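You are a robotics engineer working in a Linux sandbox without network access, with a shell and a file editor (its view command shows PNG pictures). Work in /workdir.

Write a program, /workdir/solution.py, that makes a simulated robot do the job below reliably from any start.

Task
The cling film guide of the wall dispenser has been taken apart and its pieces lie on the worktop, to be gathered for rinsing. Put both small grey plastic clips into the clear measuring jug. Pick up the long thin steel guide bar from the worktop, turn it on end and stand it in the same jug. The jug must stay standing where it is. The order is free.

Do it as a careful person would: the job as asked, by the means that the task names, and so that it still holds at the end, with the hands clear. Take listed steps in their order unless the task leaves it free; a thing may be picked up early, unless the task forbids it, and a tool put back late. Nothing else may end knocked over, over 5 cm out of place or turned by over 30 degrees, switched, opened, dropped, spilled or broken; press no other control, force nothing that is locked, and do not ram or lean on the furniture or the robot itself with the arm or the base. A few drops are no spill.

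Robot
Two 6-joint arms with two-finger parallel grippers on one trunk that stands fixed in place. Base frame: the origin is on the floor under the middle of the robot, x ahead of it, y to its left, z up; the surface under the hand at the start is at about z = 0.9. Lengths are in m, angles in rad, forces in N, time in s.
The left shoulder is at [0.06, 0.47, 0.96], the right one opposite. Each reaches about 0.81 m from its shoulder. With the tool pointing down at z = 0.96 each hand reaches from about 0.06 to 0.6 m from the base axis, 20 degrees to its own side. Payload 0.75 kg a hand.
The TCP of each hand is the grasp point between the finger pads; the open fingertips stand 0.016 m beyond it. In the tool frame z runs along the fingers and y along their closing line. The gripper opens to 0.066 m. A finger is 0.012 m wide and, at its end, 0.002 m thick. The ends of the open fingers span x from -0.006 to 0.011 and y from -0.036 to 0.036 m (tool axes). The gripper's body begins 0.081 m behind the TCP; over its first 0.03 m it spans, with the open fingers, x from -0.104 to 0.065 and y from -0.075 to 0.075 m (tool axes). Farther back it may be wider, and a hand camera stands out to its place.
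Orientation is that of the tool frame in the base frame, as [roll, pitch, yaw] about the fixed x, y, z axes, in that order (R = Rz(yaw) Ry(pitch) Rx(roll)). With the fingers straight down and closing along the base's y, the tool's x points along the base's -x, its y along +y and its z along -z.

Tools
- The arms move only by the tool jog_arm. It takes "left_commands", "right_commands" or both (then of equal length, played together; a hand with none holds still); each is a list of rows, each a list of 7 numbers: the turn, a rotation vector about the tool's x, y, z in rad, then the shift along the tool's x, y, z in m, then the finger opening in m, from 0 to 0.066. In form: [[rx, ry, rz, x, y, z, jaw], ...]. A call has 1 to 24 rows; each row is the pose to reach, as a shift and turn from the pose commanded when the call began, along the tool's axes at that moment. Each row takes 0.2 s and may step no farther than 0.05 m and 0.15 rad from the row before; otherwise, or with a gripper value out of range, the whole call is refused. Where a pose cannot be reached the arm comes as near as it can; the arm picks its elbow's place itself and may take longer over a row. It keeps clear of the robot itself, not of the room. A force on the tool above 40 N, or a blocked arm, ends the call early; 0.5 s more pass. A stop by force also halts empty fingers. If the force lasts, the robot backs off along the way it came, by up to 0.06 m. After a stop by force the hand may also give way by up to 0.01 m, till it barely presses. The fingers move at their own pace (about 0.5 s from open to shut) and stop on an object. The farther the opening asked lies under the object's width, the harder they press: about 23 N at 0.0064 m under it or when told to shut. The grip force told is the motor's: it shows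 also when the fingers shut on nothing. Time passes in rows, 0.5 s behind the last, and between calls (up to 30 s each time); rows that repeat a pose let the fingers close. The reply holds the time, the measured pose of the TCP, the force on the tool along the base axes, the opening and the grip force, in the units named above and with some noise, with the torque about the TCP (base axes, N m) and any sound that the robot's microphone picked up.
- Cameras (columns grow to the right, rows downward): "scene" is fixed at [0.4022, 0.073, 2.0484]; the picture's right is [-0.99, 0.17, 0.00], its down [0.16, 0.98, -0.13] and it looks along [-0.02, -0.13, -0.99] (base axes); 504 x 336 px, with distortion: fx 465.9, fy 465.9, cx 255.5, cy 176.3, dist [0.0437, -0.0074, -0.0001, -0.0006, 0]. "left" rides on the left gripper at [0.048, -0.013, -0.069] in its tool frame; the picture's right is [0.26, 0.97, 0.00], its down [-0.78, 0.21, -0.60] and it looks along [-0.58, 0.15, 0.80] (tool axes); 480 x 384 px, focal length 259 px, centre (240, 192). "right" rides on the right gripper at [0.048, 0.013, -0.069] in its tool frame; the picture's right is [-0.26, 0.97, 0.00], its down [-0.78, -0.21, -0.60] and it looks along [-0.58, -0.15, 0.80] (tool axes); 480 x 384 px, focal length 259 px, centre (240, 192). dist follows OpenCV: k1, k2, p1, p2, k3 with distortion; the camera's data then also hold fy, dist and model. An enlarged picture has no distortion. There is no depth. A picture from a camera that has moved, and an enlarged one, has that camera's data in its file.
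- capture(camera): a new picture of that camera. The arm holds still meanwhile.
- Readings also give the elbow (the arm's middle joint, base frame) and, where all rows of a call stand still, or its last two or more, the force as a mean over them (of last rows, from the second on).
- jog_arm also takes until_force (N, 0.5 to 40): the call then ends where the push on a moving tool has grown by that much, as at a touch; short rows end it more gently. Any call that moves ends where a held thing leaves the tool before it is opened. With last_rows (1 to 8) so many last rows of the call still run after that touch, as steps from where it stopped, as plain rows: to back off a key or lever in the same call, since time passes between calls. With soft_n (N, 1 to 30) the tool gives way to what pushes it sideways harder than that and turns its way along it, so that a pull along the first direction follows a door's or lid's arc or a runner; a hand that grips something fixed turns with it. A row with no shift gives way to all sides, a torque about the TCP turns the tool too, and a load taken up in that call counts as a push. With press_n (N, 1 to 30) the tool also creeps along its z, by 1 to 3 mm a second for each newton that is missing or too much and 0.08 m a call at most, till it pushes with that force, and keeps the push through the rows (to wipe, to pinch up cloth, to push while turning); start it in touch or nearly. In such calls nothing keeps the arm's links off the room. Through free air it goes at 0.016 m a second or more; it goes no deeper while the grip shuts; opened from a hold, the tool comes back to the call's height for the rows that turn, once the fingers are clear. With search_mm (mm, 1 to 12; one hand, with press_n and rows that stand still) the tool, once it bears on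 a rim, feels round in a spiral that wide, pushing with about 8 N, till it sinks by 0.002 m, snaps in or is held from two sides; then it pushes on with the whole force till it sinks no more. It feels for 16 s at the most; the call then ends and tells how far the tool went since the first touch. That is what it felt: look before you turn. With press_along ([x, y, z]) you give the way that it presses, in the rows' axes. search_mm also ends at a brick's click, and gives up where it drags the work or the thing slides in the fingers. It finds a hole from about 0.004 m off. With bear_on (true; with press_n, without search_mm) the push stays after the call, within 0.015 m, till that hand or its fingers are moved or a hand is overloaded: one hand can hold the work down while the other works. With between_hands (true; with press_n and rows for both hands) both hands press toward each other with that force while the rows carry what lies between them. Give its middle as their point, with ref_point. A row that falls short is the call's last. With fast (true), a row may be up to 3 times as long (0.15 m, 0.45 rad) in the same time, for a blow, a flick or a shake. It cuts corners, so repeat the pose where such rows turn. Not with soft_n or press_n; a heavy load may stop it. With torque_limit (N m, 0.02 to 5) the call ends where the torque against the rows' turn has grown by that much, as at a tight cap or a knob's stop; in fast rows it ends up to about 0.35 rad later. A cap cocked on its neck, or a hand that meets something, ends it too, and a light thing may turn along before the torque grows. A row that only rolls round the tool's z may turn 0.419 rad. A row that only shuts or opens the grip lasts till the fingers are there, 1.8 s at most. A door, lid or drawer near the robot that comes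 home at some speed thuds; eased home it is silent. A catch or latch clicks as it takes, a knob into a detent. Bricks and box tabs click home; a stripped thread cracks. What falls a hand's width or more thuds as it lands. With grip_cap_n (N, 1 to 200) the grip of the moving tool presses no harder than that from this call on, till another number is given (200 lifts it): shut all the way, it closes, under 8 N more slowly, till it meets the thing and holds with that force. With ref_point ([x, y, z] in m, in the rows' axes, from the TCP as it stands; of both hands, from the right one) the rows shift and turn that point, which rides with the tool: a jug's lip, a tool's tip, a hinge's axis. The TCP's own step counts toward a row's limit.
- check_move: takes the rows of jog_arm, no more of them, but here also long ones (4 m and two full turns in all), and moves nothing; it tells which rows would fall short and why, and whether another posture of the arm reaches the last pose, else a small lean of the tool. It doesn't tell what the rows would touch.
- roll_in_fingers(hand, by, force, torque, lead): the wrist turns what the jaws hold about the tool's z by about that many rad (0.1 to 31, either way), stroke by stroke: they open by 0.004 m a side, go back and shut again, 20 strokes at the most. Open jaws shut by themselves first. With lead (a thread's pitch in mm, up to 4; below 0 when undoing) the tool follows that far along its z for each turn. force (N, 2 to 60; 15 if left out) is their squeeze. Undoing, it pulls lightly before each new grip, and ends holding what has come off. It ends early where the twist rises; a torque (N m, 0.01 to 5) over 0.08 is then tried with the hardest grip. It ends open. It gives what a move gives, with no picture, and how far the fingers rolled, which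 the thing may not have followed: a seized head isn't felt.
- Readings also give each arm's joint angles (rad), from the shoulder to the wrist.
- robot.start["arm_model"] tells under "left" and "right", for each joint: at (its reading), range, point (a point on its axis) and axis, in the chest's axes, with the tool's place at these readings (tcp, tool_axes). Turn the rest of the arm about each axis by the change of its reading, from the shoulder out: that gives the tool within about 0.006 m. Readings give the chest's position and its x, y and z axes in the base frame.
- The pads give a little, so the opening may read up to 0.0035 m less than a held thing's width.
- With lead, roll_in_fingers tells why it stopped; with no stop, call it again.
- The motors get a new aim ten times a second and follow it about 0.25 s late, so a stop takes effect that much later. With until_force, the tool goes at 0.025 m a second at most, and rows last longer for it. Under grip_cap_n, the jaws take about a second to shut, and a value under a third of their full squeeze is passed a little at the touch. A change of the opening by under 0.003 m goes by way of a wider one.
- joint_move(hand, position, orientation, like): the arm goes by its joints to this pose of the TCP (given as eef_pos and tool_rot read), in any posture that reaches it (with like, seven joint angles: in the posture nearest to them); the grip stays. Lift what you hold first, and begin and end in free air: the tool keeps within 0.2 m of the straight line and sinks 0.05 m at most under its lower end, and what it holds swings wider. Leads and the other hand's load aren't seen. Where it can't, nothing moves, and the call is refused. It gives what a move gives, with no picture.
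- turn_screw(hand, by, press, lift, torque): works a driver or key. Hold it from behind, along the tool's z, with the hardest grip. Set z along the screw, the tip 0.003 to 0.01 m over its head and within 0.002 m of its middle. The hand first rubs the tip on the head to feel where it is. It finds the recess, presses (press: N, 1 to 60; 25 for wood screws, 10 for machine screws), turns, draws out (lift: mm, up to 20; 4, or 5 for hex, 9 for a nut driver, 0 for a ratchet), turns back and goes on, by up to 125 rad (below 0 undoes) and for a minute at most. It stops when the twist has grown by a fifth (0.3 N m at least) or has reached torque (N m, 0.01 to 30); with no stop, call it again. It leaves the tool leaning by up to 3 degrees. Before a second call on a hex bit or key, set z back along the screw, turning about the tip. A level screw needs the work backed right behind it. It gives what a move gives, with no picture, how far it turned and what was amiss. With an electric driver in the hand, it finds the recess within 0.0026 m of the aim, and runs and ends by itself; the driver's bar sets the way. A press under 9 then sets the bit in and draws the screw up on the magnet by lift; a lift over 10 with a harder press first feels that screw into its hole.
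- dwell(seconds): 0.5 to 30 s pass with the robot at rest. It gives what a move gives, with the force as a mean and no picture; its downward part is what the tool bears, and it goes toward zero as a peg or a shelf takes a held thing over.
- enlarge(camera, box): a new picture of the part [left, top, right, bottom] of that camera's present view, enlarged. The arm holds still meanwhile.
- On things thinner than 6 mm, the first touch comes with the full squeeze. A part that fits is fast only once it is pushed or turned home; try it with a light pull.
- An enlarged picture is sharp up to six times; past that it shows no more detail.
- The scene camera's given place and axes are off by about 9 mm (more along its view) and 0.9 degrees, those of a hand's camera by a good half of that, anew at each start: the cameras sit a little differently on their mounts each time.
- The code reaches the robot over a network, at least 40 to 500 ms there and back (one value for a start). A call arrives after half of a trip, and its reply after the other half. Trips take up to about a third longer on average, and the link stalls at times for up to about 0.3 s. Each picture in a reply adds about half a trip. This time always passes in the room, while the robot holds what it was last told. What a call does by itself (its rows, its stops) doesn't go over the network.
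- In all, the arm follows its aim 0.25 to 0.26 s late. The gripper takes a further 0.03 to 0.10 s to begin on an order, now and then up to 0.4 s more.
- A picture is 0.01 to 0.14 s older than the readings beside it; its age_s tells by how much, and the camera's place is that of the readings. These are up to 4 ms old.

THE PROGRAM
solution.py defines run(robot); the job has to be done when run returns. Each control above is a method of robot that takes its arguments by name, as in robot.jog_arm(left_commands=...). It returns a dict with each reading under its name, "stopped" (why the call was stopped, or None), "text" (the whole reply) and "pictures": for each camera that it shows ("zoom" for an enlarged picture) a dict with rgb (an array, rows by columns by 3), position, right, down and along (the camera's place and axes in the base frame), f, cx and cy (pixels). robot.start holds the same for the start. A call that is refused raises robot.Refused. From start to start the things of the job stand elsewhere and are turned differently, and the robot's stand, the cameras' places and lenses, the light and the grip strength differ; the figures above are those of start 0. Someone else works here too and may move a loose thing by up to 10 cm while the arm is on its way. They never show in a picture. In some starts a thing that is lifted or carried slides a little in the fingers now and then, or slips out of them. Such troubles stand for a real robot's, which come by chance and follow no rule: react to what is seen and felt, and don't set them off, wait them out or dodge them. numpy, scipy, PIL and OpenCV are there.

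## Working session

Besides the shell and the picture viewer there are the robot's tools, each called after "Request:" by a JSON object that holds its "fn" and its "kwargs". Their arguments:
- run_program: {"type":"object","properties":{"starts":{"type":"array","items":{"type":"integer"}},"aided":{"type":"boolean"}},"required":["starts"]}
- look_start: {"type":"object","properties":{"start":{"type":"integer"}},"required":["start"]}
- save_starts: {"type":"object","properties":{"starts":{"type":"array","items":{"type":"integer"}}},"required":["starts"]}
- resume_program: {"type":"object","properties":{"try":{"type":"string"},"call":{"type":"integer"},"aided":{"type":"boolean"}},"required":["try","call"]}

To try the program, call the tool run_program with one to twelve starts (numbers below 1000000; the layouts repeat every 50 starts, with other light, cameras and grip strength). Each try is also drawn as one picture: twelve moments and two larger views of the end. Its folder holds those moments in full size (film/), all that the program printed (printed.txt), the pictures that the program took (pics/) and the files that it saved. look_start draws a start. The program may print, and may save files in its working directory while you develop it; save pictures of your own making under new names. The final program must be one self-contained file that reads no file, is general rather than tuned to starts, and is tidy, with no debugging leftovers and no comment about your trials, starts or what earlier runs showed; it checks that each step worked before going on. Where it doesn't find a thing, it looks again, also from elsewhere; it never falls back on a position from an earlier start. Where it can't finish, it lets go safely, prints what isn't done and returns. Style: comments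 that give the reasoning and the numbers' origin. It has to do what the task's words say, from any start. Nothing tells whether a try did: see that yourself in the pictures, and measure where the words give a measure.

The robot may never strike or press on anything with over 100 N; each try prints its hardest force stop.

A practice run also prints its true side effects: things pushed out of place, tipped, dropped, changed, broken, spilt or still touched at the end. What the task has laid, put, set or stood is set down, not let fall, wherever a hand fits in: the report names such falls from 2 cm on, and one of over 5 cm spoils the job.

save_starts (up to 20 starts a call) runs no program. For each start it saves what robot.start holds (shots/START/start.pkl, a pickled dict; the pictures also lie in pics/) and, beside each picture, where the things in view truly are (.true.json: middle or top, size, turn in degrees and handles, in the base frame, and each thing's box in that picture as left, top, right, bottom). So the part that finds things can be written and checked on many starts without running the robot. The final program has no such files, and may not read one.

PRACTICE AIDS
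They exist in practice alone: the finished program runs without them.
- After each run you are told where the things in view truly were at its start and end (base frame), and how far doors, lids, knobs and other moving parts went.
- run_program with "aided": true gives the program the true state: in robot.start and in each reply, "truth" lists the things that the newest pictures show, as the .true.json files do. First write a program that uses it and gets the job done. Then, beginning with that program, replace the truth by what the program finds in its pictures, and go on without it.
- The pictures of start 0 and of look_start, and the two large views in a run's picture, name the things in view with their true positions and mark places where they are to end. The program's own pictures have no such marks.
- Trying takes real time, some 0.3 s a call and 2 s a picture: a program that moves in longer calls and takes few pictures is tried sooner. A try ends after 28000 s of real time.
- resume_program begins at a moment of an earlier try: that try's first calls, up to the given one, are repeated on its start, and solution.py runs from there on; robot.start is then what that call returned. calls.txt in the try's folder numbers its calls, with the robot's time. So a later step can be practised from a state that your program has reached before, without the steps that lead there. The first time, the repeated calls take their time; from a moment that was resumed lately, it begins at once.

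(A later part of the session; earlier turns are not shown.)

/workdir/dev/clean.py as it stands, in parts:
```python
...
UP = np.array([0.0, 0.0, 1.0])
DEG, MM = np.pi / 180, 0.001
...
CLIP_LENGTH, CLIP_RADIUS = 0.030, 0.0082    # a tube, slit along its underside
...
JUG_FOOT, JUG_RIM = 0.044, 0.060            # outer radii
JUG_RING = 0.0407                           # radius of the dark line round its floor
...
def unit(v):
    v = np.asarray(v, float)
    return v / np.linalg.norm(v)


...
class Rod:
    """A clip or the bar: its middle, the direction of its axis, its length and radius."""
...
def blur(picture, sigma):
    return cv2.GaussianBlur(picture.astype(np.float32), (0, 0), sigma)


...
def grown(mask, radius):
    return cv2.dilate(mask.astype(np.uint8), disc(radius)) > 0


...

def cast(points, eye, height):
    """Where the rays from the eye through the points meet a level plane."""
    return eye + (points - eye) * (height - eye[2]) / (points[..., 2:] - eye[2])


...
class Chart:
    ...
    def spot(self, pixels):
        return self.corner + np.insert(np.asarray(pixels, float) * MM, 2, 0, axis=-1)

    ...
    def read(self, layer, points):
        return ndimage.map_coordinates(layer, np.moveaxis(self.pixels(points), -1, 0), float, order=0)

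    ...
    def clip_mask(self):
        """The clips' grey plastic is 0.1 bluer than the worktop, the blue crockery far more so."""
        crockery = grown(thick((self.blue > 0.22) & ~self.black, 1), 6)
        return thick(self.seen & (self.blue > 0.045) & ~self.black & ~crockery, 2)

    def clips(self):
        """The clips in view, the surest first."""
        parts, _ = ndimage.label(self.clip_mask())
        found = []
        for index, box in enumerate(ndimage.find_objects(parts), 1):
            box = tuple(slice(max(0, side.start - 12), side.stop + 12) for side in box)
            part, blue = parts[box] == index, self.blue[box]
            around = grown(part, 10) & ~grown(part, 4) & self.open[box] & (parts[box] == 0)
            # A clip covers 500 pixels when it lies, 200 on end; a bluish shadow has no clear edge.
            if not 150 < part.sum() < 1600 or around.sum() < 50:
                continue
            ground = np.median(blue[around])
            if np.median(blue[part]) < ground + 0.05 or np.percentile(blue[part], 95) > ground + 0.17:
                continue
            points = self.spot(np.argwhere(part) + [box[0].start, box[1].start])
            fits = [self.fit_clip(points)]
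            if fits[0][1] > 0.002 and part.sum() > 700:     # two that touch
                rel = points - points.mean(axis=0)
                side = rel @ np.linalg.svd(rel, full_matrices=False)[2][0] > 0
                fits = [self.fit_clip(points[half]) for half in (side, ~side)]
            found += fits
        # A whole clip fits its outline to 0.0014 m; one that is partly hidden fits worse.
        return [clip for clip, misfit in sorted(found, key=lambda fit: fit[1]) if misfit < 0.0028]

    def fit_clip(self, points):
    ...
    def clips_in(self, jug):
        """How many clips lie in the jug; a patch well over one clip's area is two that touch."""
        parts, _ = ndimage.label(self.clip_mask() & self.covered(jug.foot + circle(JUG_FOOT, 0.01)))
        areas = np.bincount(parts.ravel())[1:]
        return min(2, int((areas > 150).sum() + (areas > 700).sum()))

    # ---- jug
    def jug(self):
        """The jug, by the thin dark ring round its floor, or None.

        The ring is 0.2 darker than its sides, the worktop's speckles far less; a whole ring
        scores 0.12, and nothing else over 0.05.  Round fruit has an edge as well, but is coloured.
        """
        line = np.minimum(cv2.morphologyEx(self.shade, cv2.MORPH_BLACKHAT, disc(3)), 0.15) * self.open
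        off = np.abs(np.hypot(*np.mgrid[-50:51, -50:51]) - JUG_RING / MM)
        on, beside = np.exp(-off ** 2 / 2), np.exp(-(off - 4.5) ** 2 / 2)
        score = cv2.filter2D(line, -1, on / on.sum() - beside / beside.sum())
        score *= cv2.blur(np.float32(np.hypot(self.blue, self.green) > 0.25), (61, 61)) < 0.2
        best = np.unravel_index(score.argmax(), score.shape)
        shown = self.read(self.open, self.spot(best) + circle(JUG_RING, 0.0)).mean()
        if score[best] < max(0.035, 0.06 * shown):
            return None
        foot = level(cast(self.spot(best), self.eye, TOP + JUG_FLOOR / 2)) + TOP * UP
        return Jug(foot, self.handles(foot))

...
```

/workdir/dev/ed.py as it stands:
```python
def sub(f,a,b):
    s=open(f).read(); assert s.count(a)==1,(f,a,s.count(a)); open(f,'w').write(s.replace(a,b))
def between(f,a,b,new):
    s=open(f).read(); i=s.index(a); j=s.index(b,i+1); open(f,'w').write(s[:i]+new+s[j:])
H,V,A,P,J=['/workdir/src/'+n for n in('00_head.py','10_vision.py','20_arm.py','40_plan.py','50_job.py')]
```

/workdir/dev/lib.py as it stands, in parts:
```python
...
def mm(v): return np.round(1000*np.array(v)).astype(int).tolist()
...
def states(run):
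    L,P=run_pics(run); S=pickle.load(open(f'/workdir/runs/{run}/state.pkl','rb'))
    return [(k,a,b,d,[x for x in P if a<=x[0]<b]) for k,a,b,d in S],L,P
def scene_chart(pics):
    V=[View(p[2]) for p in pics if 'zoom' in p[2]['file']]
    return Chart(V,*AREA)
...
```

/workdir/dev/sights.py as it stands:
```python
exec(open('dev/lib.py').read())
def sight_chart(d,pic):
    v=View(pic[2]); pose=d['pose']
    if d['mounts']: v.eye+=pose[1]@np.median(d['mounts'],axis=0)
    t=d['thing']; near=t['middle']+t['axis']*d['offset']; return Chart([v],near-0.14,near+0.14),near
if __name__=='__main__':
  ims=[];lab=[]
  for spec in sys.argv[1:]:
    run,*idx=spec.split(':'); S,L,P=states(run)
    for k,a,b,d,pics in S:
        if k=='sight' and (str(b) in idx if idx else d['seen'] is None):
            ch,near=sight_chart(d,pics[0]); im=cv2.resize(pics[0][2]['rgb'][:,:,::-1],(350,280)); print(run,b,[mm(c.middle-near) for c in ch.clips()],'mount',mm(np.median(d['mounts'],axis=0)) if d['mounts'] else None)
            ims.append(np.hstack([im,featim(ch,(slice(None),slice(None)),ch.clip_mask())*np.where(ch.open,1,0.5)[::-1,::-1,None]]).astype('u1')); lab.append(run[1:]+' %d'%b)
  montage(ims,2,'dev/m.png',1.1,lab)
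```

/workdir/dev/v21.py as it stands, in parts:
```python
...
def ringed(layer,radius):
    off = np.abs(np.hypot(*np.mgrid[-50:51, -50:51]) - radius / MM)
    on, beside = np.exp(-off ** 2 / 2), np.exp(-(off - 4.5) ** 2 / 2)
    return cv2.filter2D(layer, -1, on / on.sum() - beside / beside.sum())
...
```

```bash
cd /workdir && cat > dev/e30.py <<'E'
exec(open('dev/ed.py').read())
sub(V,'''def cast(points, eye, height):''','''def ringed(layer, radius):
    """How much higher the layer is on a thin ring round each pixel than on both sides of it."""
    off = np.abs(np.hypot(*np.mgrid[-50:51, -50:51]) - radius / MM)
    on, beside = np.exp(-off ** 2 / 2), np.exp(-(off - 4.5) ** 2 / 2)
    return cv2.filter2D(np.float32(layer), -1, on / on.sum() - beside / beside.sum())


def cast(points, eye, height):''')
sub(V,'''        off = np.abs(np.hypot(*np.mgrid[-50:51, -50:51]) - JUG_RING / MM)
        on, beside = np.exp(-off ** 2 / 2), np.exp(-(off - 4.5) ** 2 / 2)
        score = cv2.filter2D(line, -1, on / on.sum() - beside / beside.sum())
        score *= cv2.blur(np.float32(np.hypot(self.blue, self.green) > 0.25), (61, 61)) < 0.2
''','''        plain = cv2.blur(np.float32(np.hypot(self.blue, self.green) > 0.25), (61, 61)) < 0.2
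        score = ringed(line, JUG_RING) * plain
''')
sub(V,'''        # A whole clip fits its outline to 0.0014 m; one that is partly hidden fits worse.
        return [clip for clip, misfit in sorted(found, key=lambda fit: fit[1]) if misfit < 0.0028]
''','''        # A whole clip fits its outline to 0.0015 m, or to 0.003 where the view is 45 degrees
        # aslant and goes into its mouth; one that is partly hidden fits worse.
        return [clip for clip, misfit in sorted(found, key=lambda fit: fit[1])
                if misfit < (0.0028 if unit(self.eye - clip.middle)[2] > np.cos(38 * DEG) else 0.004)
                ] + self.clips_end_on()

    def clips_end_on(self):
        """Clips that are seen along their axis: thin blue rings, which score 0.03, others 0.013."""
        tinted = (np.hypot(self.blue, self.green) > 0.15) | self.clip_mask()
        score = ringed(self.blue, CLIP_RADIUS - 0.0007) * ~grown(tinted | ~self.open, 11)
        peaks = np.argwhere((score > 0.02) & (score == ndimage.maximum_filter(score, 15)))
        return [Rod(self.spot(peak), UP, CLIP_LENGTH, CLIP_RADIUS) for peak in peaks]
''')
sub(V,'''        return min(2, int((areas > 150).sum() + (areas > 700).sum()))
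''','''        on_end = [np.linalg.norm(clip.middle - jug.foot) < JUG_FOOT for clip in self.clips_end_on()]
        return min(2, int((areas > 150).sum() + (areas > 700).sum() + sum(on_end)))
''')
E
python dev/e30.py; cat > dev/v22.py <<'E'
exec(open('dev/sights.py').read().split("if __name__")[0])
for run in sorted(os.path.basename(r) for p in sys.argv[1:] for r in glob.glob('runs/%s*'%p)):
    S,L,P=states(run); out=[]
    for k,a,b,d,pics in S:
        if k=='survey':
            ch=scene_chart(pics); j=ch.jug(); out.append('%d%s'%(ch.clips_in(j) if j else -1,[mm(c.middle)[:2] for c in ch.clips_end_on()] or ''))
        if k=='sight':
            ch,near=sight_chart(d,pics[0]); e=ch.clips_end_on()
            if e: out.append('HAND%d%s'%(b,[mm(c.middle-near)[:2] for c in e]))
    print(run,*out)
E
python dev/v22.py 013 014
```

```text
013_start0 0[[575, 249], [577, 241], [585, 225], [597, 214], [610, 208], [618, 206], [631, 205], [635, -546], [646, -536], [660, 214], [663, -530], [664, -464], [671, 224], [675, -530], [677, -463], [677, 232], [768, -472], [768, -451], [777, -430], [779, -324], [780, -334], [781, -498], [784, -302], [787, -420], [796, -369], [800, -516], [808, -280], [811, -383], [815, -412], [819, -387], [829, -525], [835, -390], [850, -520], [853, -386], [863, -319], [864, -374], [867, -504], [871, -357], [871, -341], [872, -349], [873, -489], [873, -467], [885, -319], [886, -403], [886, -380], [887, -436], [888, -454]] 1[[575, 249], [585, 225], [597, 214], [610, 208], [623, -456], [632, 205], [635, -546], [646, -536], [649, 208], [660, 214], [663, -464], [671, 224], [675, -530], [675, -463], [677, 232], [768, -472], [768, -451], [770, -480], [777, -430], [779, -322], [780, -334], [781, -498], [784, -302], [787, -420], [787, -355], [796, -369], [797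, -514], [808, -280], [811, -383], [812, -412], [826, -389], [829, -525], [837, -390], [853, -518], [853, -386], [862, -317], [864, -444], [864, -374], [867, -327], [870, -498], [870, -456], [871, -357], [871, -341], [872, -349], [873, -467], [885, -347], [885, -320], [886, -380], [887, -431]] 1[[575, 249], [585, 225], [597, 214], [607, 209], [618, 206], [628, -458], [631, 205], [633, -549], [649, 208], [660, 214], [664, -464], [671, 224], [677, 232], [768, -472], [768, -451], [777, -430], [779, -324], [780, -334], [781, -498], [787, -420], [787, -295], [791, -362], [797, -514], [808, -280], [811, -383], [826, -389], [829, -525], [837, -390], [850, -520], [853, -386], [859, -312], [864, -444], [864, -374], [865, -507], [867, -327], [870, -498], [871, -356], [871, -341], [873, -489], [873, -467], [885, -354], [885, -342], [885, -319], [886, -401], [886, -380], [887, -432]] 1[[575, 249], [577, 241], [583, 228], [597, 214], [625, -457], [632, 205], [643, -538], [649, 208], [660, 214], [663, -464], [671, 224], [677, 232], [768, -472], [768, -451], [777, -430], [779, -326], [780, -334], [781, -498], [787, -420], [787, -355], [787, -295], [796, -369], [797, -514], [808, -280], [811, -383], [814, -412], [826, -389], [830, -525], [837, -390], [853, -518], [853, -386], [863, -319], [864, -374], [870, -498], [871, -357], [871, -341], [872, -349], [873, -489], [873, -467], [885, -347], [885, -321], [886, -412], [886, -400], [886, -380], [887, -433]] 2[[574, 256], [577, 241], [583, 228], [597, 214], [610, 208], [618, 206], [623, -456], [631, 205], [633, -549], [646, -536], [649, 208], [660, 214], [665, -464], [671, 224], [677, 232], [767, -464], [768, -472], [768, -451], [770, -480], [775, -433], [779, -325], [780, -334], [781, -498], [783, -304], [787, -420], [787, -355], [787, -295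], [800, -516], [808, -280], [811, -383], [826, -389], [829, -525], [836, -390], [853, -518], [859, -312], [864, -374], [866, -325], [867, -504], [868, -451], [871, -357], [871, -341], [873, -489], [873, -467], [885, -354], [885, -342], [885, -318], [886, -380], [887, -434], [888, -451]] 2[[475, -216], [574, 257], [575, 249], [577, 241], [585, 225], [597, 214], [610, 208], [618, 206], [621, -455], [627, 205], [635, 205], [649, 208], [652, -533], [660, 214], [665, -464], [677, 232], [767, -458], [768, -472], [775, -433], [779, -325], [780, -334], [781, -498], [783, -304], [787, -420], [787, -355], [787, -295], [800, -516], [808, -280], [811, -383], [813, -412], [826, -389], [830, -525], [835, -390], [853, -386], [856, -516], [857, -309], [862, -441], [864, -374], [867, -504], [870, -456], [871, -357], [871, -341], [873, -489], [873, -467], [885, -370], [885, -348], [885, -321], [886, -412], [886, -380], [887, -435]]
013_start1 0[[548, 224], [549, 251], [552, 211], [556, 203], [556, 269], [574, 187], [583, 183], [591, 181], [606, 180], [633, 188], [697, -455], [704, -466], [717, -405], [757, -351], [758, -370], [760, -341], [763, -385], [766, -328], [788, -414], [800, -318], [817, -323], [826, -328], [850, -359], [853, -367], [864, -355], [888, -331]] 1[[548, 224], [549, 251], [550, 216], [556, 203], [572, 188], [583, 183], [591, 181], [607, 180], [633, 188], [644, 197], [704, -466], [717, -406], [757, -351], [758, -370], [760, -341], [763, -385], [766, -328], [780, -408], [791, -416], [800, -420], [800, -318], [817, -323], [826, -328], [850, -359], [853, -367], [864, -355], [888, -331]] 2[[548, 224], [549, 251], [552, 211], [556, 203], [572, 188], [583, 183], [591, 181], [604, 180], [617, 181], [633, 188], [697, -455], [704, -466], [752, -470], [757, -352], [758, -370], [763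, -385], [766, -328], [780, -408], [791, -416], [800, -318], [819, -324], [850, -359], [853, -367], [864, -355], [889, -331]] 2[[547, 231], [548, 246], [552, 211], [556, 203], [556, 269], [572, 188], [583, 183], [604, 180], [633, 188], [717, -404], [757, -351], [758, -370], [760, -341], [763, -385], [766, -328], [788, -414], [800, -420], [800, -318], [826, -328], [837, -338], [849, -357], [853, -367], [864, -356], [888, -331]]
013_start2 0[[396, -250], [599, 317], [599, 336], [602, 348], [606, 296], [608, 360], [618, 282], [629, 378], [633, 274], [645, 271], [654, 387], [655, 270], [660, -533], [660, -517], [665, -503], [669, 387], [673, -560], [676, 273], [684, 383], [689, 280], [699, 376], [710, 366], [712, 303], [720, 323], [720, 340], [721, 332], [760, -560], [801, -401], [802, -420], [805, -389], [808, -436], [815, -276], [815, -261], [820, -247], [821, -370], [823, -452], [823, -300], [828, -308], [833, -459], [837, -319], [845, -467], [850, -330], [851, -362], [854, -229], [871, -477], [880, -238], [883, -478], [884, -339], [898, -476], [898, -381], [899, -336], [899, -252]] 1[[599, 316], [599, 336], [601, 308], [605, 355], [607, 294], [621, 280], [629, 378], [644, 271], [654, 270], [655, 387], [660, -533], [660, -517], [662, -509], [673, -560], [676, 273], [684, 383], [689, 280], [700, 289], [710, 300], [715, 358], [720, 323], [720, 340], [760, -560], [768, -111], [802, -420], [805, -389], [808, -436], [810, -381], [814, -444], [815, -277], [815, -261], [820, -247], [821, -370], [823, -300], [828, -308], [833, -459], [845, -467], [846, -327], [861, -231], [866, -476], [878, -237], [882, -478], [883, -339], [891, -245], [898, -476], [898, -381], [899, -336], [899, -252]] 2[[599, 316], [599, 336], [601, 308], [605, 355], [609, 291], [617, 370], [618, 282], [629, 378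], [633, 274], [654, 270], [654, 387], [659, -525], [660, -533], [660, -517], [665, -503], [669, 387], [673, -560], [673, 272], [684, 383], [689, 280], [702, 291], [702, 374], [712, 303], [715, 358], [720, 323], [720, 340], [721, 332], [734, -493], [760, -560], [802, -420], [805, -389], [810, -439], [810, -381], [815, -277], [815, -261], [817, -373], [820, -247], [823, -452], [823, -300], [828, -308], [836, -461], [838, -320], [845, -467], [850, -330], [854, -229], [865, -232], [871, -477], [880, -370], [883, -339], [884, -478], [887, -242], [898, -476], [898, -381], [899, -336], [899, -252]] 1[[598, 324], [599, 316], [601, 308], [601, 345], [606, 296], [608, 360], [623, 279], [629, 378], [636, 273], [644, 271], [654, 387], [656, 270], [660, -533], [660, -517], [665, -503], [673, -560], [673, 386], [681, 384], [689, 280], [693, 125], [699, 376], [700, 289], [706, 180], [712, 303], [712, 363], [716, 148], [720, 323], [720, 340], [721, 331], [727, 166], [732, 175], [760, -560], [801, -400], [802, -420], [805, -430], [805, -389], [810, -439], [815, -261], [816, -281], [820, -247], [821, -370], [823, -300], [828, -308], [833, -459], [839, -321], [845, -467], [854, -229], [855, -333], [865, -232], [866, -476], [878, -237], [883, -339], [884, -478], [890, -376], [891, -245], [898, -476], [898, -381], [899, -336], [899, -252]]
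013_start5 0[[534, 202], [534, 220], [536, 194], [537, 232], [558, 165], [563, 262], [569, 160], [583, 157], [590, 271], [599, 271], [604, 158], [608, 269], [618, 164], [620, 265], [630, 260], [631, 174], [640, 251], [642, 187], [645, 243], [650, 207], [650, 227], [720, -513], [720, -498], [723, -524], [727, -532], [727, -480], [736, -384], [739, -348], [740, -466], [743, -401], [748, -409], [760, -560], [764, -459], [773, -459], [773, -431], [775, -330], [792, -436], [795, -466], [800, -437], [802, -341], [808, -474], [822, -363], [823, -425], [824, -560], [825, -489], [833, -403], [833, -389], [838, -454], [838, -424], [839, -530], [839, -522], [857, -341], [870, -342], [879, -344], [895, -397], [895, -378], [896, -494], [896, -459], [896, -440], [896, -425], [896, -411], [899, 465]] 1[[533, 213], [534, 202], [534, 221], [537, 232], [539, 186], [558, 165], [563, 262], [569, 160], [582, 157], [590, 271], [604, 158], [604, 270], [618, 164], [620, 265], [631, 174], [634, 257], [642, 187], [645, 243], [650, 208], [650, 227], [720, -513], [720, -497], [723, -524], [729, -535], [729, -477], [737, -387], [739, -348], [748, -552], [752, -414], [759, -560], [762, -459], [762, -424], [771, -430], [775, -330], [785, -333], [792, -436], [800, -469], [802, -341], [808, -474], [816, -480], [819, -358], [823, -425], [824, -560], [824, -488], [824, -366], [833, -403], [833, -389], [838, -440], [838, -417], [838, -376], [839, -560], [839, -530], [839, -522], [859, -341], [875, -343], [895, -378], [896, -494], [896, -462], [896, -443], [896, -430], [896, -397], [899, 467]] 2[[533, 212], [534, 202], [534, 221], [537, 191], [537, 232], [544, 177], [558, 165], [563, 262], [569, 160], [582, 157], [589, 271], [599, 271], [604, 158], [612, 268], [618, 164], [620, 265], [634, 257], [642, 187],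 [642, 248], [650, 208], [650, 227], [720, -513], [720, -498], [723, -524], [729, -535], [736, -384], [739, -348], [752, -414], [759, -560], [764, -459], [771, -430], [775, -330], [792, -436], [793, -465], [802, -341], [808, -474], [814, -433], [822, -363], [824, -560], [825, -489], [826, -421], [833, -403], [833, -389], [838, -439], [839, -530], [839, -522], [839, -493], [858, -341], [879, -344], [894, -358], [895, -387], [895, -371], [896, -493], [896, -481], [896, -459], [896, -436], [896, -407], [899, 468]] 2[[533, 212], [534, 202], [535, 225], [539, 186], [558, 165], [563, 262], [566, 161], [582, 270], [583, 157], [590, 271], [604, 158], [604, 270], [618, 164], [620, 265], [631, 174], [634, 257], [642, 187], [650, 208], [650, 227], [720, -513], [721, -493], [727, -532], [727, -480], [734, -376], [735, -358], [736, -384], [739, -348], [746, -406], [752, -414], [759, -560], [762, -424], [764, -459], [772, -459], [773, -431], [775, -330], [785, -333], [790, -436], [797, -467], [802, -341], [805, -472], [814, -433], [822, -363], [824, -560], [826, -421], [828, -493], [833, -403], [833, -389], [838, -480], [838, -434], [838, -380], [839, -560], [839, -530], [839, -522], [858, -341], [875, -343], [887, -347], [895, -387], [896, -494], [896, -461], [896, -429], [896, -416], [899, 467]]
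013_start7 0[[533, 253], [535, 245], [535, 280], [542, 231], [552, 220], [556, 310], [570, 211], [572, 319], [592, 208], [595, 323], [609, 211], [619, 318], [622, 218], [631, 225], [641, 304], [643, 237], [649, 247], [653, 260], [653, 277], [677, -543], [741, -447], [742, -473], [747, -484], [752, -328], [752, -312], [753, -492], [756, -299], [759, -420], [760, -350], [761, -500], [765, -358], [774, -509], [774, -369], [783, -515], [787, -380], [792, -520], [795, -412], [797, -282], [802, -524], [810, -286], [811, -389], [822, -390], [822, -292], [823, -527], [837, -305], [840, -433], [840, -384], [846, -318], [847, -521], [851, -443], [857, -348], [859, -394], [860, -417], [861, -457], [863, -507], [864, -530], [865, -550], [877, -290], [888, -291], [899, -293], [899, 414], [899, 430]] 1[[533, 254], [533, 271], [536, 284], [538, 238], [553, 308], [555, 218], [564, 315], [572, 319], [580, 209], [593, 323], [594, 208], [605, 322], [606, 210], [616, 319], [622, 218], [626, 315], [631, 225], [641, 304], [643, 237], [648, 294], [649, 247], [653, 259], [653, 276], [680, -545], [741, -469], [741, -447], [749, -487], [752, -328], [752, -312], [756, -299], [759, -420], [760, -350], [761, -500], [778, -373], [783, -515], [787, -380], [792, -520], [793, -281], [796, -385], [805, -284], [811, -526], [811, -389], [820, -390], [822, -527], [822, -292], [828, -425], [831, -299], [840, -433], [840, -384], [841, -524], [846, -318], [852, -444], [856, -317], [857, -348], [857, -328], [859, -391], [860, -433], [860, -417], [861, -456], [861, -445], [863, -507], [864, -530], [865, -552], [877, -290], [898, -293], [899, 425], [899, 438]] 1[[532, 263], [533, 253], [534, 276], [535, 245], [536, 284], [542, 231], [553, 308], [555, 218], [566, 316], [570, 211], [590, 208], [594, 323], [609, 211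], [619, 318], [622, 218], [628, 314], [641, 304], [643, 237], [648, 294], [649, 247], [653, 260], [653, 276], [674, -541], [741, -469], [741, -447], [747, -433], [751, -317], [752, -491], [752, -328], [756, -342], [757, -297], [759, -420], [760, -350], [761, -500], [765, -358], [774, -509], [774, -369], [780, -412], [785, -516], [787, -380], [790, -280], [796, -412], [796, -385], [801, -283], [811, -526], [811, -389], [817, -289], [822, -390], [825, -527], [825, -294], [836, -304], [840, -384], [841, -524], [844, -436], [844, -315], [849, -520], [856, -315], [857, -348], [859, -409], [859, -388], [860, -422], [861, -457], [861, -443], [863, -506], [864, -531], [865, -549], [877, -290], [888, -291], [899, -293], [899, 424], [899, 436]] 2[[532, 263], [533, 253], [534, 276], [535, 245], [556, 310], [558, 216], [570, 211], [591, 208], [593, 323], [605, 322], [609, 211], [619, 318], [622, 218], [631, 225], [641, 304], [643, 237], [648, 294], [649, 247], [653, 260], [654, 270], [681, -546], [741, -447], [742, -473], [752, -328], [752, -311], [753, -492], [756, -342], [756, -299], [759, -420], [760, -350], [765, -358], [775, -370], [780, -513], [787, -380], [790, -280], [796, -412], [802, -524], [811, -526], [811, -389], [817, -289], [819, -390], [823, -527], [836, -304], [837, -431], [840, -384], [846, -318], [847, -521], [848, -377], [856, -311], [857, -348], [859, -386], [860, -418], [861, -457], [861, -443], [863, -507], [864, -529], [865, -560], [865, -551], [876, -290], [888, -291], [899, -293], [899, 417], [899, 434]] 1[[532, 263], [534, 249], [534, 276], [544, 228], [553, 308], [555, 218], [566, 316], [574, 210], [593, 208], [593, 323], [622, 218], [628, 314], [631, 225], [641, 304], [645, 240], [648, 294], [650, 249], [653, 259], [653, 276], [662, -535], [674, -541],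 [740, -452], [741, -470], [746, -435], [752, -312], [753, -492], [756, -342], [756, -299], [759, -420], [760, -350], [765, -503], [765, -358], [778, -373], [780, -513], [787, -380], [790, -280], [792, -520], [795, -412], [796, -385], [811, -389], [817, -419], [817, -289], [822, -390], [825, -527], [836, -304], [837, -431], [840, -384], [841, -524], [846, -318], [849, -520], [852, -444], [857, -349], [857, -303], [859, -410], [859, -389], [860, -434], [860, -418], [861, -456], [863, -506], [864, -531], [865, -551], [871, -290], [880, -290], [899, -293], [899, 414], [899, 423], [899, 437]]
013_start8 0[[525, 232], [526, -471], [526, 241], [527, 217], [534, 198], [534, 265], [543, 275], [548, 184], [552, 281], [572, 175], [581, 290], [583, 174], [597, 176], [601, 287], [613, 184], [617, 280], [628, 200]] 1[[525, -470], [525, 233], [526, 241], [527, 217], [534, 198], [534, 265], [548, 184], [552, 281], [572, 175], [581, 290], [582, 174], [600, 177], [601, 287], [613, 184], [617, 280], [625, 196], [626, 272]] 1[[525, 231], [526, 241], [527, 217], [531, -479], [533, 200], [534, 265], [543, 275], [548, 184], [552, 281], [572, 175], [581, 290], [582, 174], [600, 177], [601, 287], [613, 184], [617, 280], [625, 196]] 2[[524, -469], [525, 232], [526, 242], [527, 217], [534, 198], [543, 275], [548, 184], [552, 281], [572, 175], [579, 290], [583, 174], [593, 175], [601, 287], [613, 184], [617, 280], [625, 196], [627, 271]] 2[[461, -247], [480, -236], [525, 232], [526, -472], [527, 217], [527, 247], [533, 200], [534, 265], [543, 275], [548, 184], [552, 281], [572, 175], [581, 290], [583, 174], [597, 176], [601, 287], [613, 184], [625, 196], [626, 272]]
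014_start10 0[[540, 243], [548, 222], [610, -545], [622, -541], [639, -541], [731, -485], [731, -464], [735, -450], [740, -508], [742, -335], [743, -345], [743, -324], [745, -353], [751, -302], [754, -429], [755, -523], [755, -374], [783, -533], [786, -423], [788, -397], [796, -426], [797, -398], [813, -522], [813, -394], [823, -511], [830, -471], [831, -488], [853, -484], [854, -558]] 1[[540, 243], [548, 222], [610, -545], [630, -540], [643, -542], [731, -485], [731, -464], [740, -508], [742, -337], [743, -345], [743, -324], [745, -353], [751, -302], [753, -371], [754, -429], [755, -523], [766, -387], [774, -532], [783, -396], [784, -533], [786, -423], [797, -398], [813, -522], [813, -394], [823, -511], [830, -494], [830, -471], [853, -490], [854, -558]] 1[[541, 238], [548, 222], [608, -546], [639, -541], [731, -485], [731, -464], [735, -450], [740, -508], [742, -335], [743, -345], [743, -324], [745, -353], [751, -302], [754, -429], [755, -374], [758, -525], [766, -387], [784, -533], [786, -423], [788, -397], [796, -398], [798, -427], [804, -528], [813, -522], [813, -394], [823, -511], [830, -471], [831, -488], [853, -490], [854, -560]] 1[[540, 243], [548, 222], [610, -545], [622, -541], [639, -541], [731, -485], [731, -464], [734, -496], [735, -450], [740, -508], [742, -336], [743, -345], [743, -324], [745, -353], [751, -302], [753, -371], [754, -429], [755, -523], [766, -387], [784, -533], [786, -423], [788, -397], [797, -398], [798, -427], [813, -522], [813, -394], [823, -511], [830, -494], [830, -471], [853, -492], [854, -560]] 1[[540, 243], [548, 222], [610, -545], [639, -541], [731, -485], [731, -464], [733, -493], [740, -508], [742, -336], [743, -345], [743, -324], [745, -353], [751, -302], [755, -523], [755, -374], [756, -428], [766, -387], [774, -532], [785, -533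], [786, -423], [788, -397], [797, -398], [798, -427], [804, -528], [813, -522], [813, -394], [823, -511], [830, -471], [831, -488], [853, -528], [853, -488], [854, -558]] 1[[540, 243], [548, 222], [610, -545], [622, -541], [643, -542], [731, -485], [731, -464], [734, -496], [735, -450], [740, -508], [742, -336], [743, -345], [743, -324], [745, -353], [751, -302], [754, -429], [755, -523], [755, -374], [766, -387], [785, -533], [786, -423], [788, -397], [797, -398], [798, -427], [813, -522], [813, -394], [823, -511], [830, -494], [830, -471], [853, -529], [853, -496], [854, -558]] 1[[540, 243], [548, 222], [608, -546], [639, -541], [731, -485], [731, -464], [734, -496], [740, -508], [742, -335], [743, -345], [743, -324], [745, -353], [751, -302], [755, -523], [755, -374], [756, -428], [766, -387], [775, -532], [783, -396], [785, -533], [786, -423], [798, -427], [798, -398], [813, -522], [813, -394], [823, -511], [830, -471], [831, -488], [853, -489], [854, -560]] 0[[456, -212], [466, -208], [540, 243], [548, 222], [610, -545], [643, -542], [731, -485], [731, -464], [734, -496], [735, -450], [740, -508], [742, -336], [743, -345], [743, -324], [745, -353], [751, -302], [755, -523], [755, -374], [756, -428], [766, -387], [784, -533], [786, -423], [788, -397], [796, -398], [798, -427], [809, -525], [813, -394], [823, -511], [830, -471], [831, -487], [853, -531], [853, -490], [854, -558]]
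014_start11 0[[533, 330], [534, 320], [535, 346], [541, 364], [560, 281], [560, 386], [582, 396], [597, 396], [605, 394], [619, 283], [619, 388], [634, 299], [639, 368], [645, 326], [645, 352], [646, 339], [700, -96], [704, -121], [713, -95]] 1[[533, 330], [534, 320], [535, 346], [538, 357], [542, 366], [543, 296], [555, 284], [563, 388], [582, 396], [597, 396], [614, 280], [617, 389], [626, 289], [636, 302], [642, 362], [645, 326], [645, 352], [646, 339], [700, -96], [712, -95]] 2[[533, 330], [534, 320], [535, 346], [540, 362], [545, 371], [560, 281], [560, 386], [582, 396], [596, 396], [614, 280], [617, 389], [634, 299], [641, 364], [645, 326], [645, 352], [646, 338], [700, -96], [704, -121], [713, -95]] 2[[533, 331], [534, 320], [535, 346], [542, 366], [560, 281], [560, 386], [582, 396], [597, 396], [605, 394], [616, 281], [624, 385], [627, 290], [634, 299], [637, 371], [642, 362], [645, 326], [645, 352], [646, 339], [700, -96], [703, -121], [713, -95]] 2[[449, 54], [456, 45], [463, 36], [473, 25], [480, 55], [487, 47], [496, 36], [533, 331], [534, 320], [535, 346], [540, 362], [545, 371], [555, 284], [560, 386], [589, 274], [597, 396], [616, 281], [617, 389], [636, 302], [644, 321], [645, 351], [646, 338], [700, -96], [704, -121], [713, -95]]
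014_start12 0[[518, 249], [518, 272], [527, 296], [541, 310], [542, 213], [556, 207], [564, 320], [575, 205], [580, 320], [596, 315], [602, 214], [606, 310], [618, 231], [618, 299], [625, 245], [627, 253], [627, 278], [628, 267]] 0[[518, 249], [518, 272], [520, 241], [527, 296], [537, 216], [541, 310], [554, 317], [556, 207], [575, 205], [580, 320], [588, 318], [598, 314], [602, 214], [606, 310], [618, 231], [618, 299], [627, 254], [627, 279], [628, 262], [628, 270]] 1[[518, 249], [518, 272], [520, 241], [527, 296], [541, 310], [542, 213], [556, 207], [556, 318], [564, 320], [574, 205], [580, 320], [588, 318], [598, 314], [602, 214], [618, 231], [620, 296], [627, 254], [627, 278], [628, 268]] HAND73[[-52, 3]] 2[[518, 249], [518, 272], [520, 241], [527, 296], [541, 310], [542, 213], [554, 317], [556, 207], [564, 320], [569, 205], [578, 205], [580, 320], [588, 318], [598, 314], [602, 214], [606, 310], [618, 231], [618, 299], [627, 254], [627, 278]] HAND112[[121, 139]] 2[[518, 249], [518, 272], [527, 296], [541, 310], [542, 213], [554, 317], [556, 207], [572, 205], [580, 320], [585, 206], [598, 314], [602, 214], [606, 310], [620, 234], [627, 254], [627, 278]]
014_start13 0[[420, -244], [542, 269], [542, 294], [547, -415], [547, 312], [551, 246], [562, 235], [565, 331], [578, 227], [580, 338], [581, -437], [585, -560], [586, -551], [588, 225], [590, -537], [596, -526], [598, 224], [599, 340], [607, 225], [614, 337], [617, -441], [632, 329], [637, 243], [644, 252], [645, 315], [652, 275], [652, 297], [653, 284], [673, -537], [675, -545]] 1[[541, 288], [542, 269], [547, 312], [549, 249], [551, -419], [562, 235], [565, 331], [571, 46], [577, 337], [581, -437], [585, -560], [586, -551], [589, 225], [590, -537], [594, -529], [598, -441], [599, 224], [599, 340], [607, -442], [607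, 225], [610, 338], [620, -441], [621, 335], [623, 231], [624, -509], [632, 329], [637, 243], [640, 322], [644, 252], [651, 270], [652, 296], [653, 284], [674, -540]] 2[[420, -243], [541, 288], [542, 269], [551, -419], [551, 246], [561, 328], [562, 235], [571, 46], [573, 229], [576, -435], [580, 338], [582, 226], [585, -560], [587, -546], [590, -537], [592, -440], [596, -526], [597, 224], [599, 340], [607, 225], [614, 337], [619, -441], [623, 231], [632, 329], [641, 248], [641, 321], [648, 260], [652, 275], [652, 296], [653, 287]] 2[[432, 61], [447, 65], [460, 67], [541, 288], [542, 268], [544, 260], [551, 246], [555, -422], [564, 330], [567, 232], [569, 44], [575, 228], [577, 337], [581, -437], [585, -560], [586, -551], [588, 225], [594, -529], [596, 224], [599, 340], [603, -442], [607, 225], [614, -442], [621, 335], [623, 231], [626, -440], [632, 329], [637, 243], [640, 322], [644, 252], [651, 270], [652, 297], [653, 283]]
014_start14 0[[540, -448], [541, 242], [548, 224], [620, -540], [728, -464], [740, -329], [741, -349], [749, -373], [753, -427], [756, -384], [770, -397], [771, -422], [778, -401], [779, -422]] 1[[537, -444], [541, 242], [548, 224], [620, -540], [727, -468], [741, -349], [741, -324], [748, -430], [754, -381], [760, -424], [770, -397], [774, -422], [778, -401]] 2[[541, 242], [544, -453], [548, 224], [620, -540], [727, -468], [741, -349], [741, -324], [764, -423], [772, -398], [779, -422]] 2[[440, -139], [536, -442], [541, 242], [548, 224], [602, -547], [728, -464], [741, -349], [741, -324], [754, -381], [772, -398], [776, -422]]
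014_start15 0[[561, 274], [562, 254], [568, 236], [580, -438], [580, 314], [587, 217], [600, 325], [603, -452], [611, 210], [613, 327], [623, -549], [623, 326], [626, 210], [631, 324], [641, 321], [646, 218], [651, 316], [664, 237], [665, 302], [672, 259], [672, 284]] 1[[561, 273], [562, 254], [563, 287], [568, 236], [580, 314], [582, 220], [584, -441], [600, 325], [603, -452], [611, 210], [612, 327], [623, 326], [631, 211], [631, 324], [633, -538], [641, 321], [645, 217], [651, 316], [664, 237], [665, 302], [672, 259], [672, 284]] 2[[561, 274], [562, 254], [566, 240], [580, 314], [583, -440], [589, 216], [593, -447], [597, 324], [606, -453], [611, 210], [614, 327], [623, -549], [626, 210], [631, 324], [636, -536], [637, -459], [641, 321], [646, 218], [651, 316], [662, 306], [664, 237], [672, 259], [673, 277]] 2[[401, -266], [413, -253], [561, 274], [562, 254], [568, 236], [576, -434], [582, 220], [584, 317], [595, 323], [604, 326], [606, -453], [610, 210], [614, 327], [626, 210], [636, -536], [641, 321], [649, 220], [651, 316], [664, 237], [665, 302], [672, 259], [672, 284]]
014_start16 0[[539, -372], [541, 278], [542, 259], [549, 239], [556, -411], [562, 225], [562, 320], [575, -428], [581, 330], [591, -436], [597, 215], [606, 330], [616, 327], [624, 222], [631, 320], [642, 240], [651, 264], [651, 289]] 1[[539, -372], [541, 278], [542, 259], [543, 290], [549, 239], [552, -375], [554, 313], [555, 231], [557, -412], [565, -420], [565, 322], [569, 221], [578, 329], [584, 216], [593, -437], [597, 215], [601, 331], [609, 216], [616, 327], [618, 219], [627, 224], [631, 320], [639, 236], [647, 301], [649, 255], [651, 263], [651, 289]] 2[[540, -375], [541, 278], [542, 258], [548, 241], [556, -411], [562, 225], [565, -420], [565, 322], [585, 331], [593, -437], [595, 215], [609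, 216], [610, 329], [627, 224], [631, 320], [643, 242], [643, 308], [648, 299], [649, 255], [651, 263], [652, 283]] 1[[403, -108], [422, -104], [540, -376], [541, 278], [543, 254], [543, 290], [548, 241], [562, 225], [562, 320], [564, -419], [573, -426], [584, 216], [592, -437], [597, 215], [609, 216], [616, 327], [618, 219], [627, 224], [631, 320], [639, 236], [643, 308], [648, 299], [650, 259], [651, 289]]
014_start9 0[[551, 295], [563, -372], [564, 282], [577, -385], [595, -504], [601, 272], [607, -400], [677, -493], [685, -513], [738, -414], [738, -392], [741, -424], [750, -255], [751, -439], [751, -276], [753, -245], [758, -234], [764, -452], [766, -308], [777, -354], [782, -323], [787, -222], [790, -327], [792, -465], [801, -226], [809, -465], [809, -330], [815, -364], [825, -458], [826, -325], [835, -259], [836, -314], [838, -389], [839, -444], [839, -267], [843, -296], [843, -281], [845, -428], [845, -409], [857, -260], [858, -358], [858, -345], [858, -321], [858, -296], [858, -285], [859, -425], [859, -399], [859, -371], [860, -516], [860, -499], [860, -477], [860, -455], [861, -531], [863, -560], [876, -234], [889, -235], [899, -237]] 0[[551, 295], [564, -373], [564, 282], [576, -384], [595, 272], [611, 273], [612, -478], [677, -493], [682, -503], [685, -513], [738, -414], [738, -392], [747, -434], [750, -271], [750, -256], [753, -245], [757, -294], [758, -234], [763, -304], [764, -452], [766, -222], [769, -312], [777, -354], [780, -220], [782, -323], [790, -327], [792, -465], [809, -360], [809, -330], [825, -458], [825, -326], [825, -243], [835, -259], [836, -314], [839, -444], [839, -267], [840, -393], [843, -296], [843, -281], [845, -429], [845, -409], [846, -417], [857, -261], [858, -330], [858, -286], [858, -277], [859, -434], [859, -419], [859, -409], [859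, -396], [859, -372], [860, -480], [860, -456], [861, -533], [863, -560], [877, -234], [890, -235]] HAND37[[51, -22]] 1[[551, 295], [564, -372], [564, 282], [594, -522], [595, -504], [600, 272], [611, 273], [675, -490], [682, -503], [685, -513], [686, -532], [737, -409], [738, -392], [745, -431], [747, -371], [750, -271], [750, -256], [752, -440], [754, -243], [758, -234], [763, -304], [764, -452], [766, -222], [769, -312], [777, -354], [779, -321], [780, -220], [790, -327], [792, -465], [808, -330], [825, -458], [825, -326], [835, -259], [836, -314], [839, -444], [840, -393], [843, -296], [843, -281], [845, -429], [845, -409], [846, -417], [857, -261], [858, -343], [858, -329], [858, -311], [858, -284], [859, -421], [859, -370], [860, -450], [861, -527], [863, -560], [876, -234], [890, -235], [899, -237]] 2[[551, 295], [564, 282], [577, -385], [578, 275], [594, -521], [595, 272], [604, 272], [677, -493], [682, -503], [686, -532], [686, -518], [738, -414], [738, -392], [745, -431], [750, -271], [750, -255], [752, -440], [753, -245], [757, -294], [758, -234], [763, -304], [766, -222], [767, -454], [774, -317], [777, -354], [780, -220], [790, -327], [792, -465], [803, -357], [809, -330], [812, -362], [825, -458], [827, -246], [835, -259], [836, -314], [839, -444], [839, -391], [839, -267], [843, -296], [843, -281], [845, -429], [845, -409], [857, -260], [858, -336], [858, -313], [858, -292], [858, -278], [858, -248], [859, -425], [859, -412], [859, -374], [860, -481], [860, -453], [861, -529], [863, -560], [890, -235], [899, -237]] 2[[390, -113], [396, -136], [551, 295], [564, -372], [564, 282], [578, -386], [582, 274], [594, -521], [595, 272], [604, 272], [612, -478], [682, -503], [685, -513], [738, -414], [738, -392], [742, -426], [747, -371], [750, -271], [750, -256], [751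, -439], [753, -245], [758, -234], [763, -304], [766, -222], [767, -454], [778, -354], [779, -321], [784, -221], [790, -327], [792, -465], [809, -465], [810, -330], [812, -362], [825, -458], [825, -326], [825, -243], [835, -259], [836, -314], [839, -444], [839, -391], [839, -267], [843, -296], [843, -281], [844, -404], [845, -429], [857, -260], [858, -333], [858, -299], [858, -285], [859, -426], [859, -415], [859, -401], [859, -376], [860, -486], [860, -464], [860, -452], [861, -529], [863, -560], [889, -235], [899, -237]]
```

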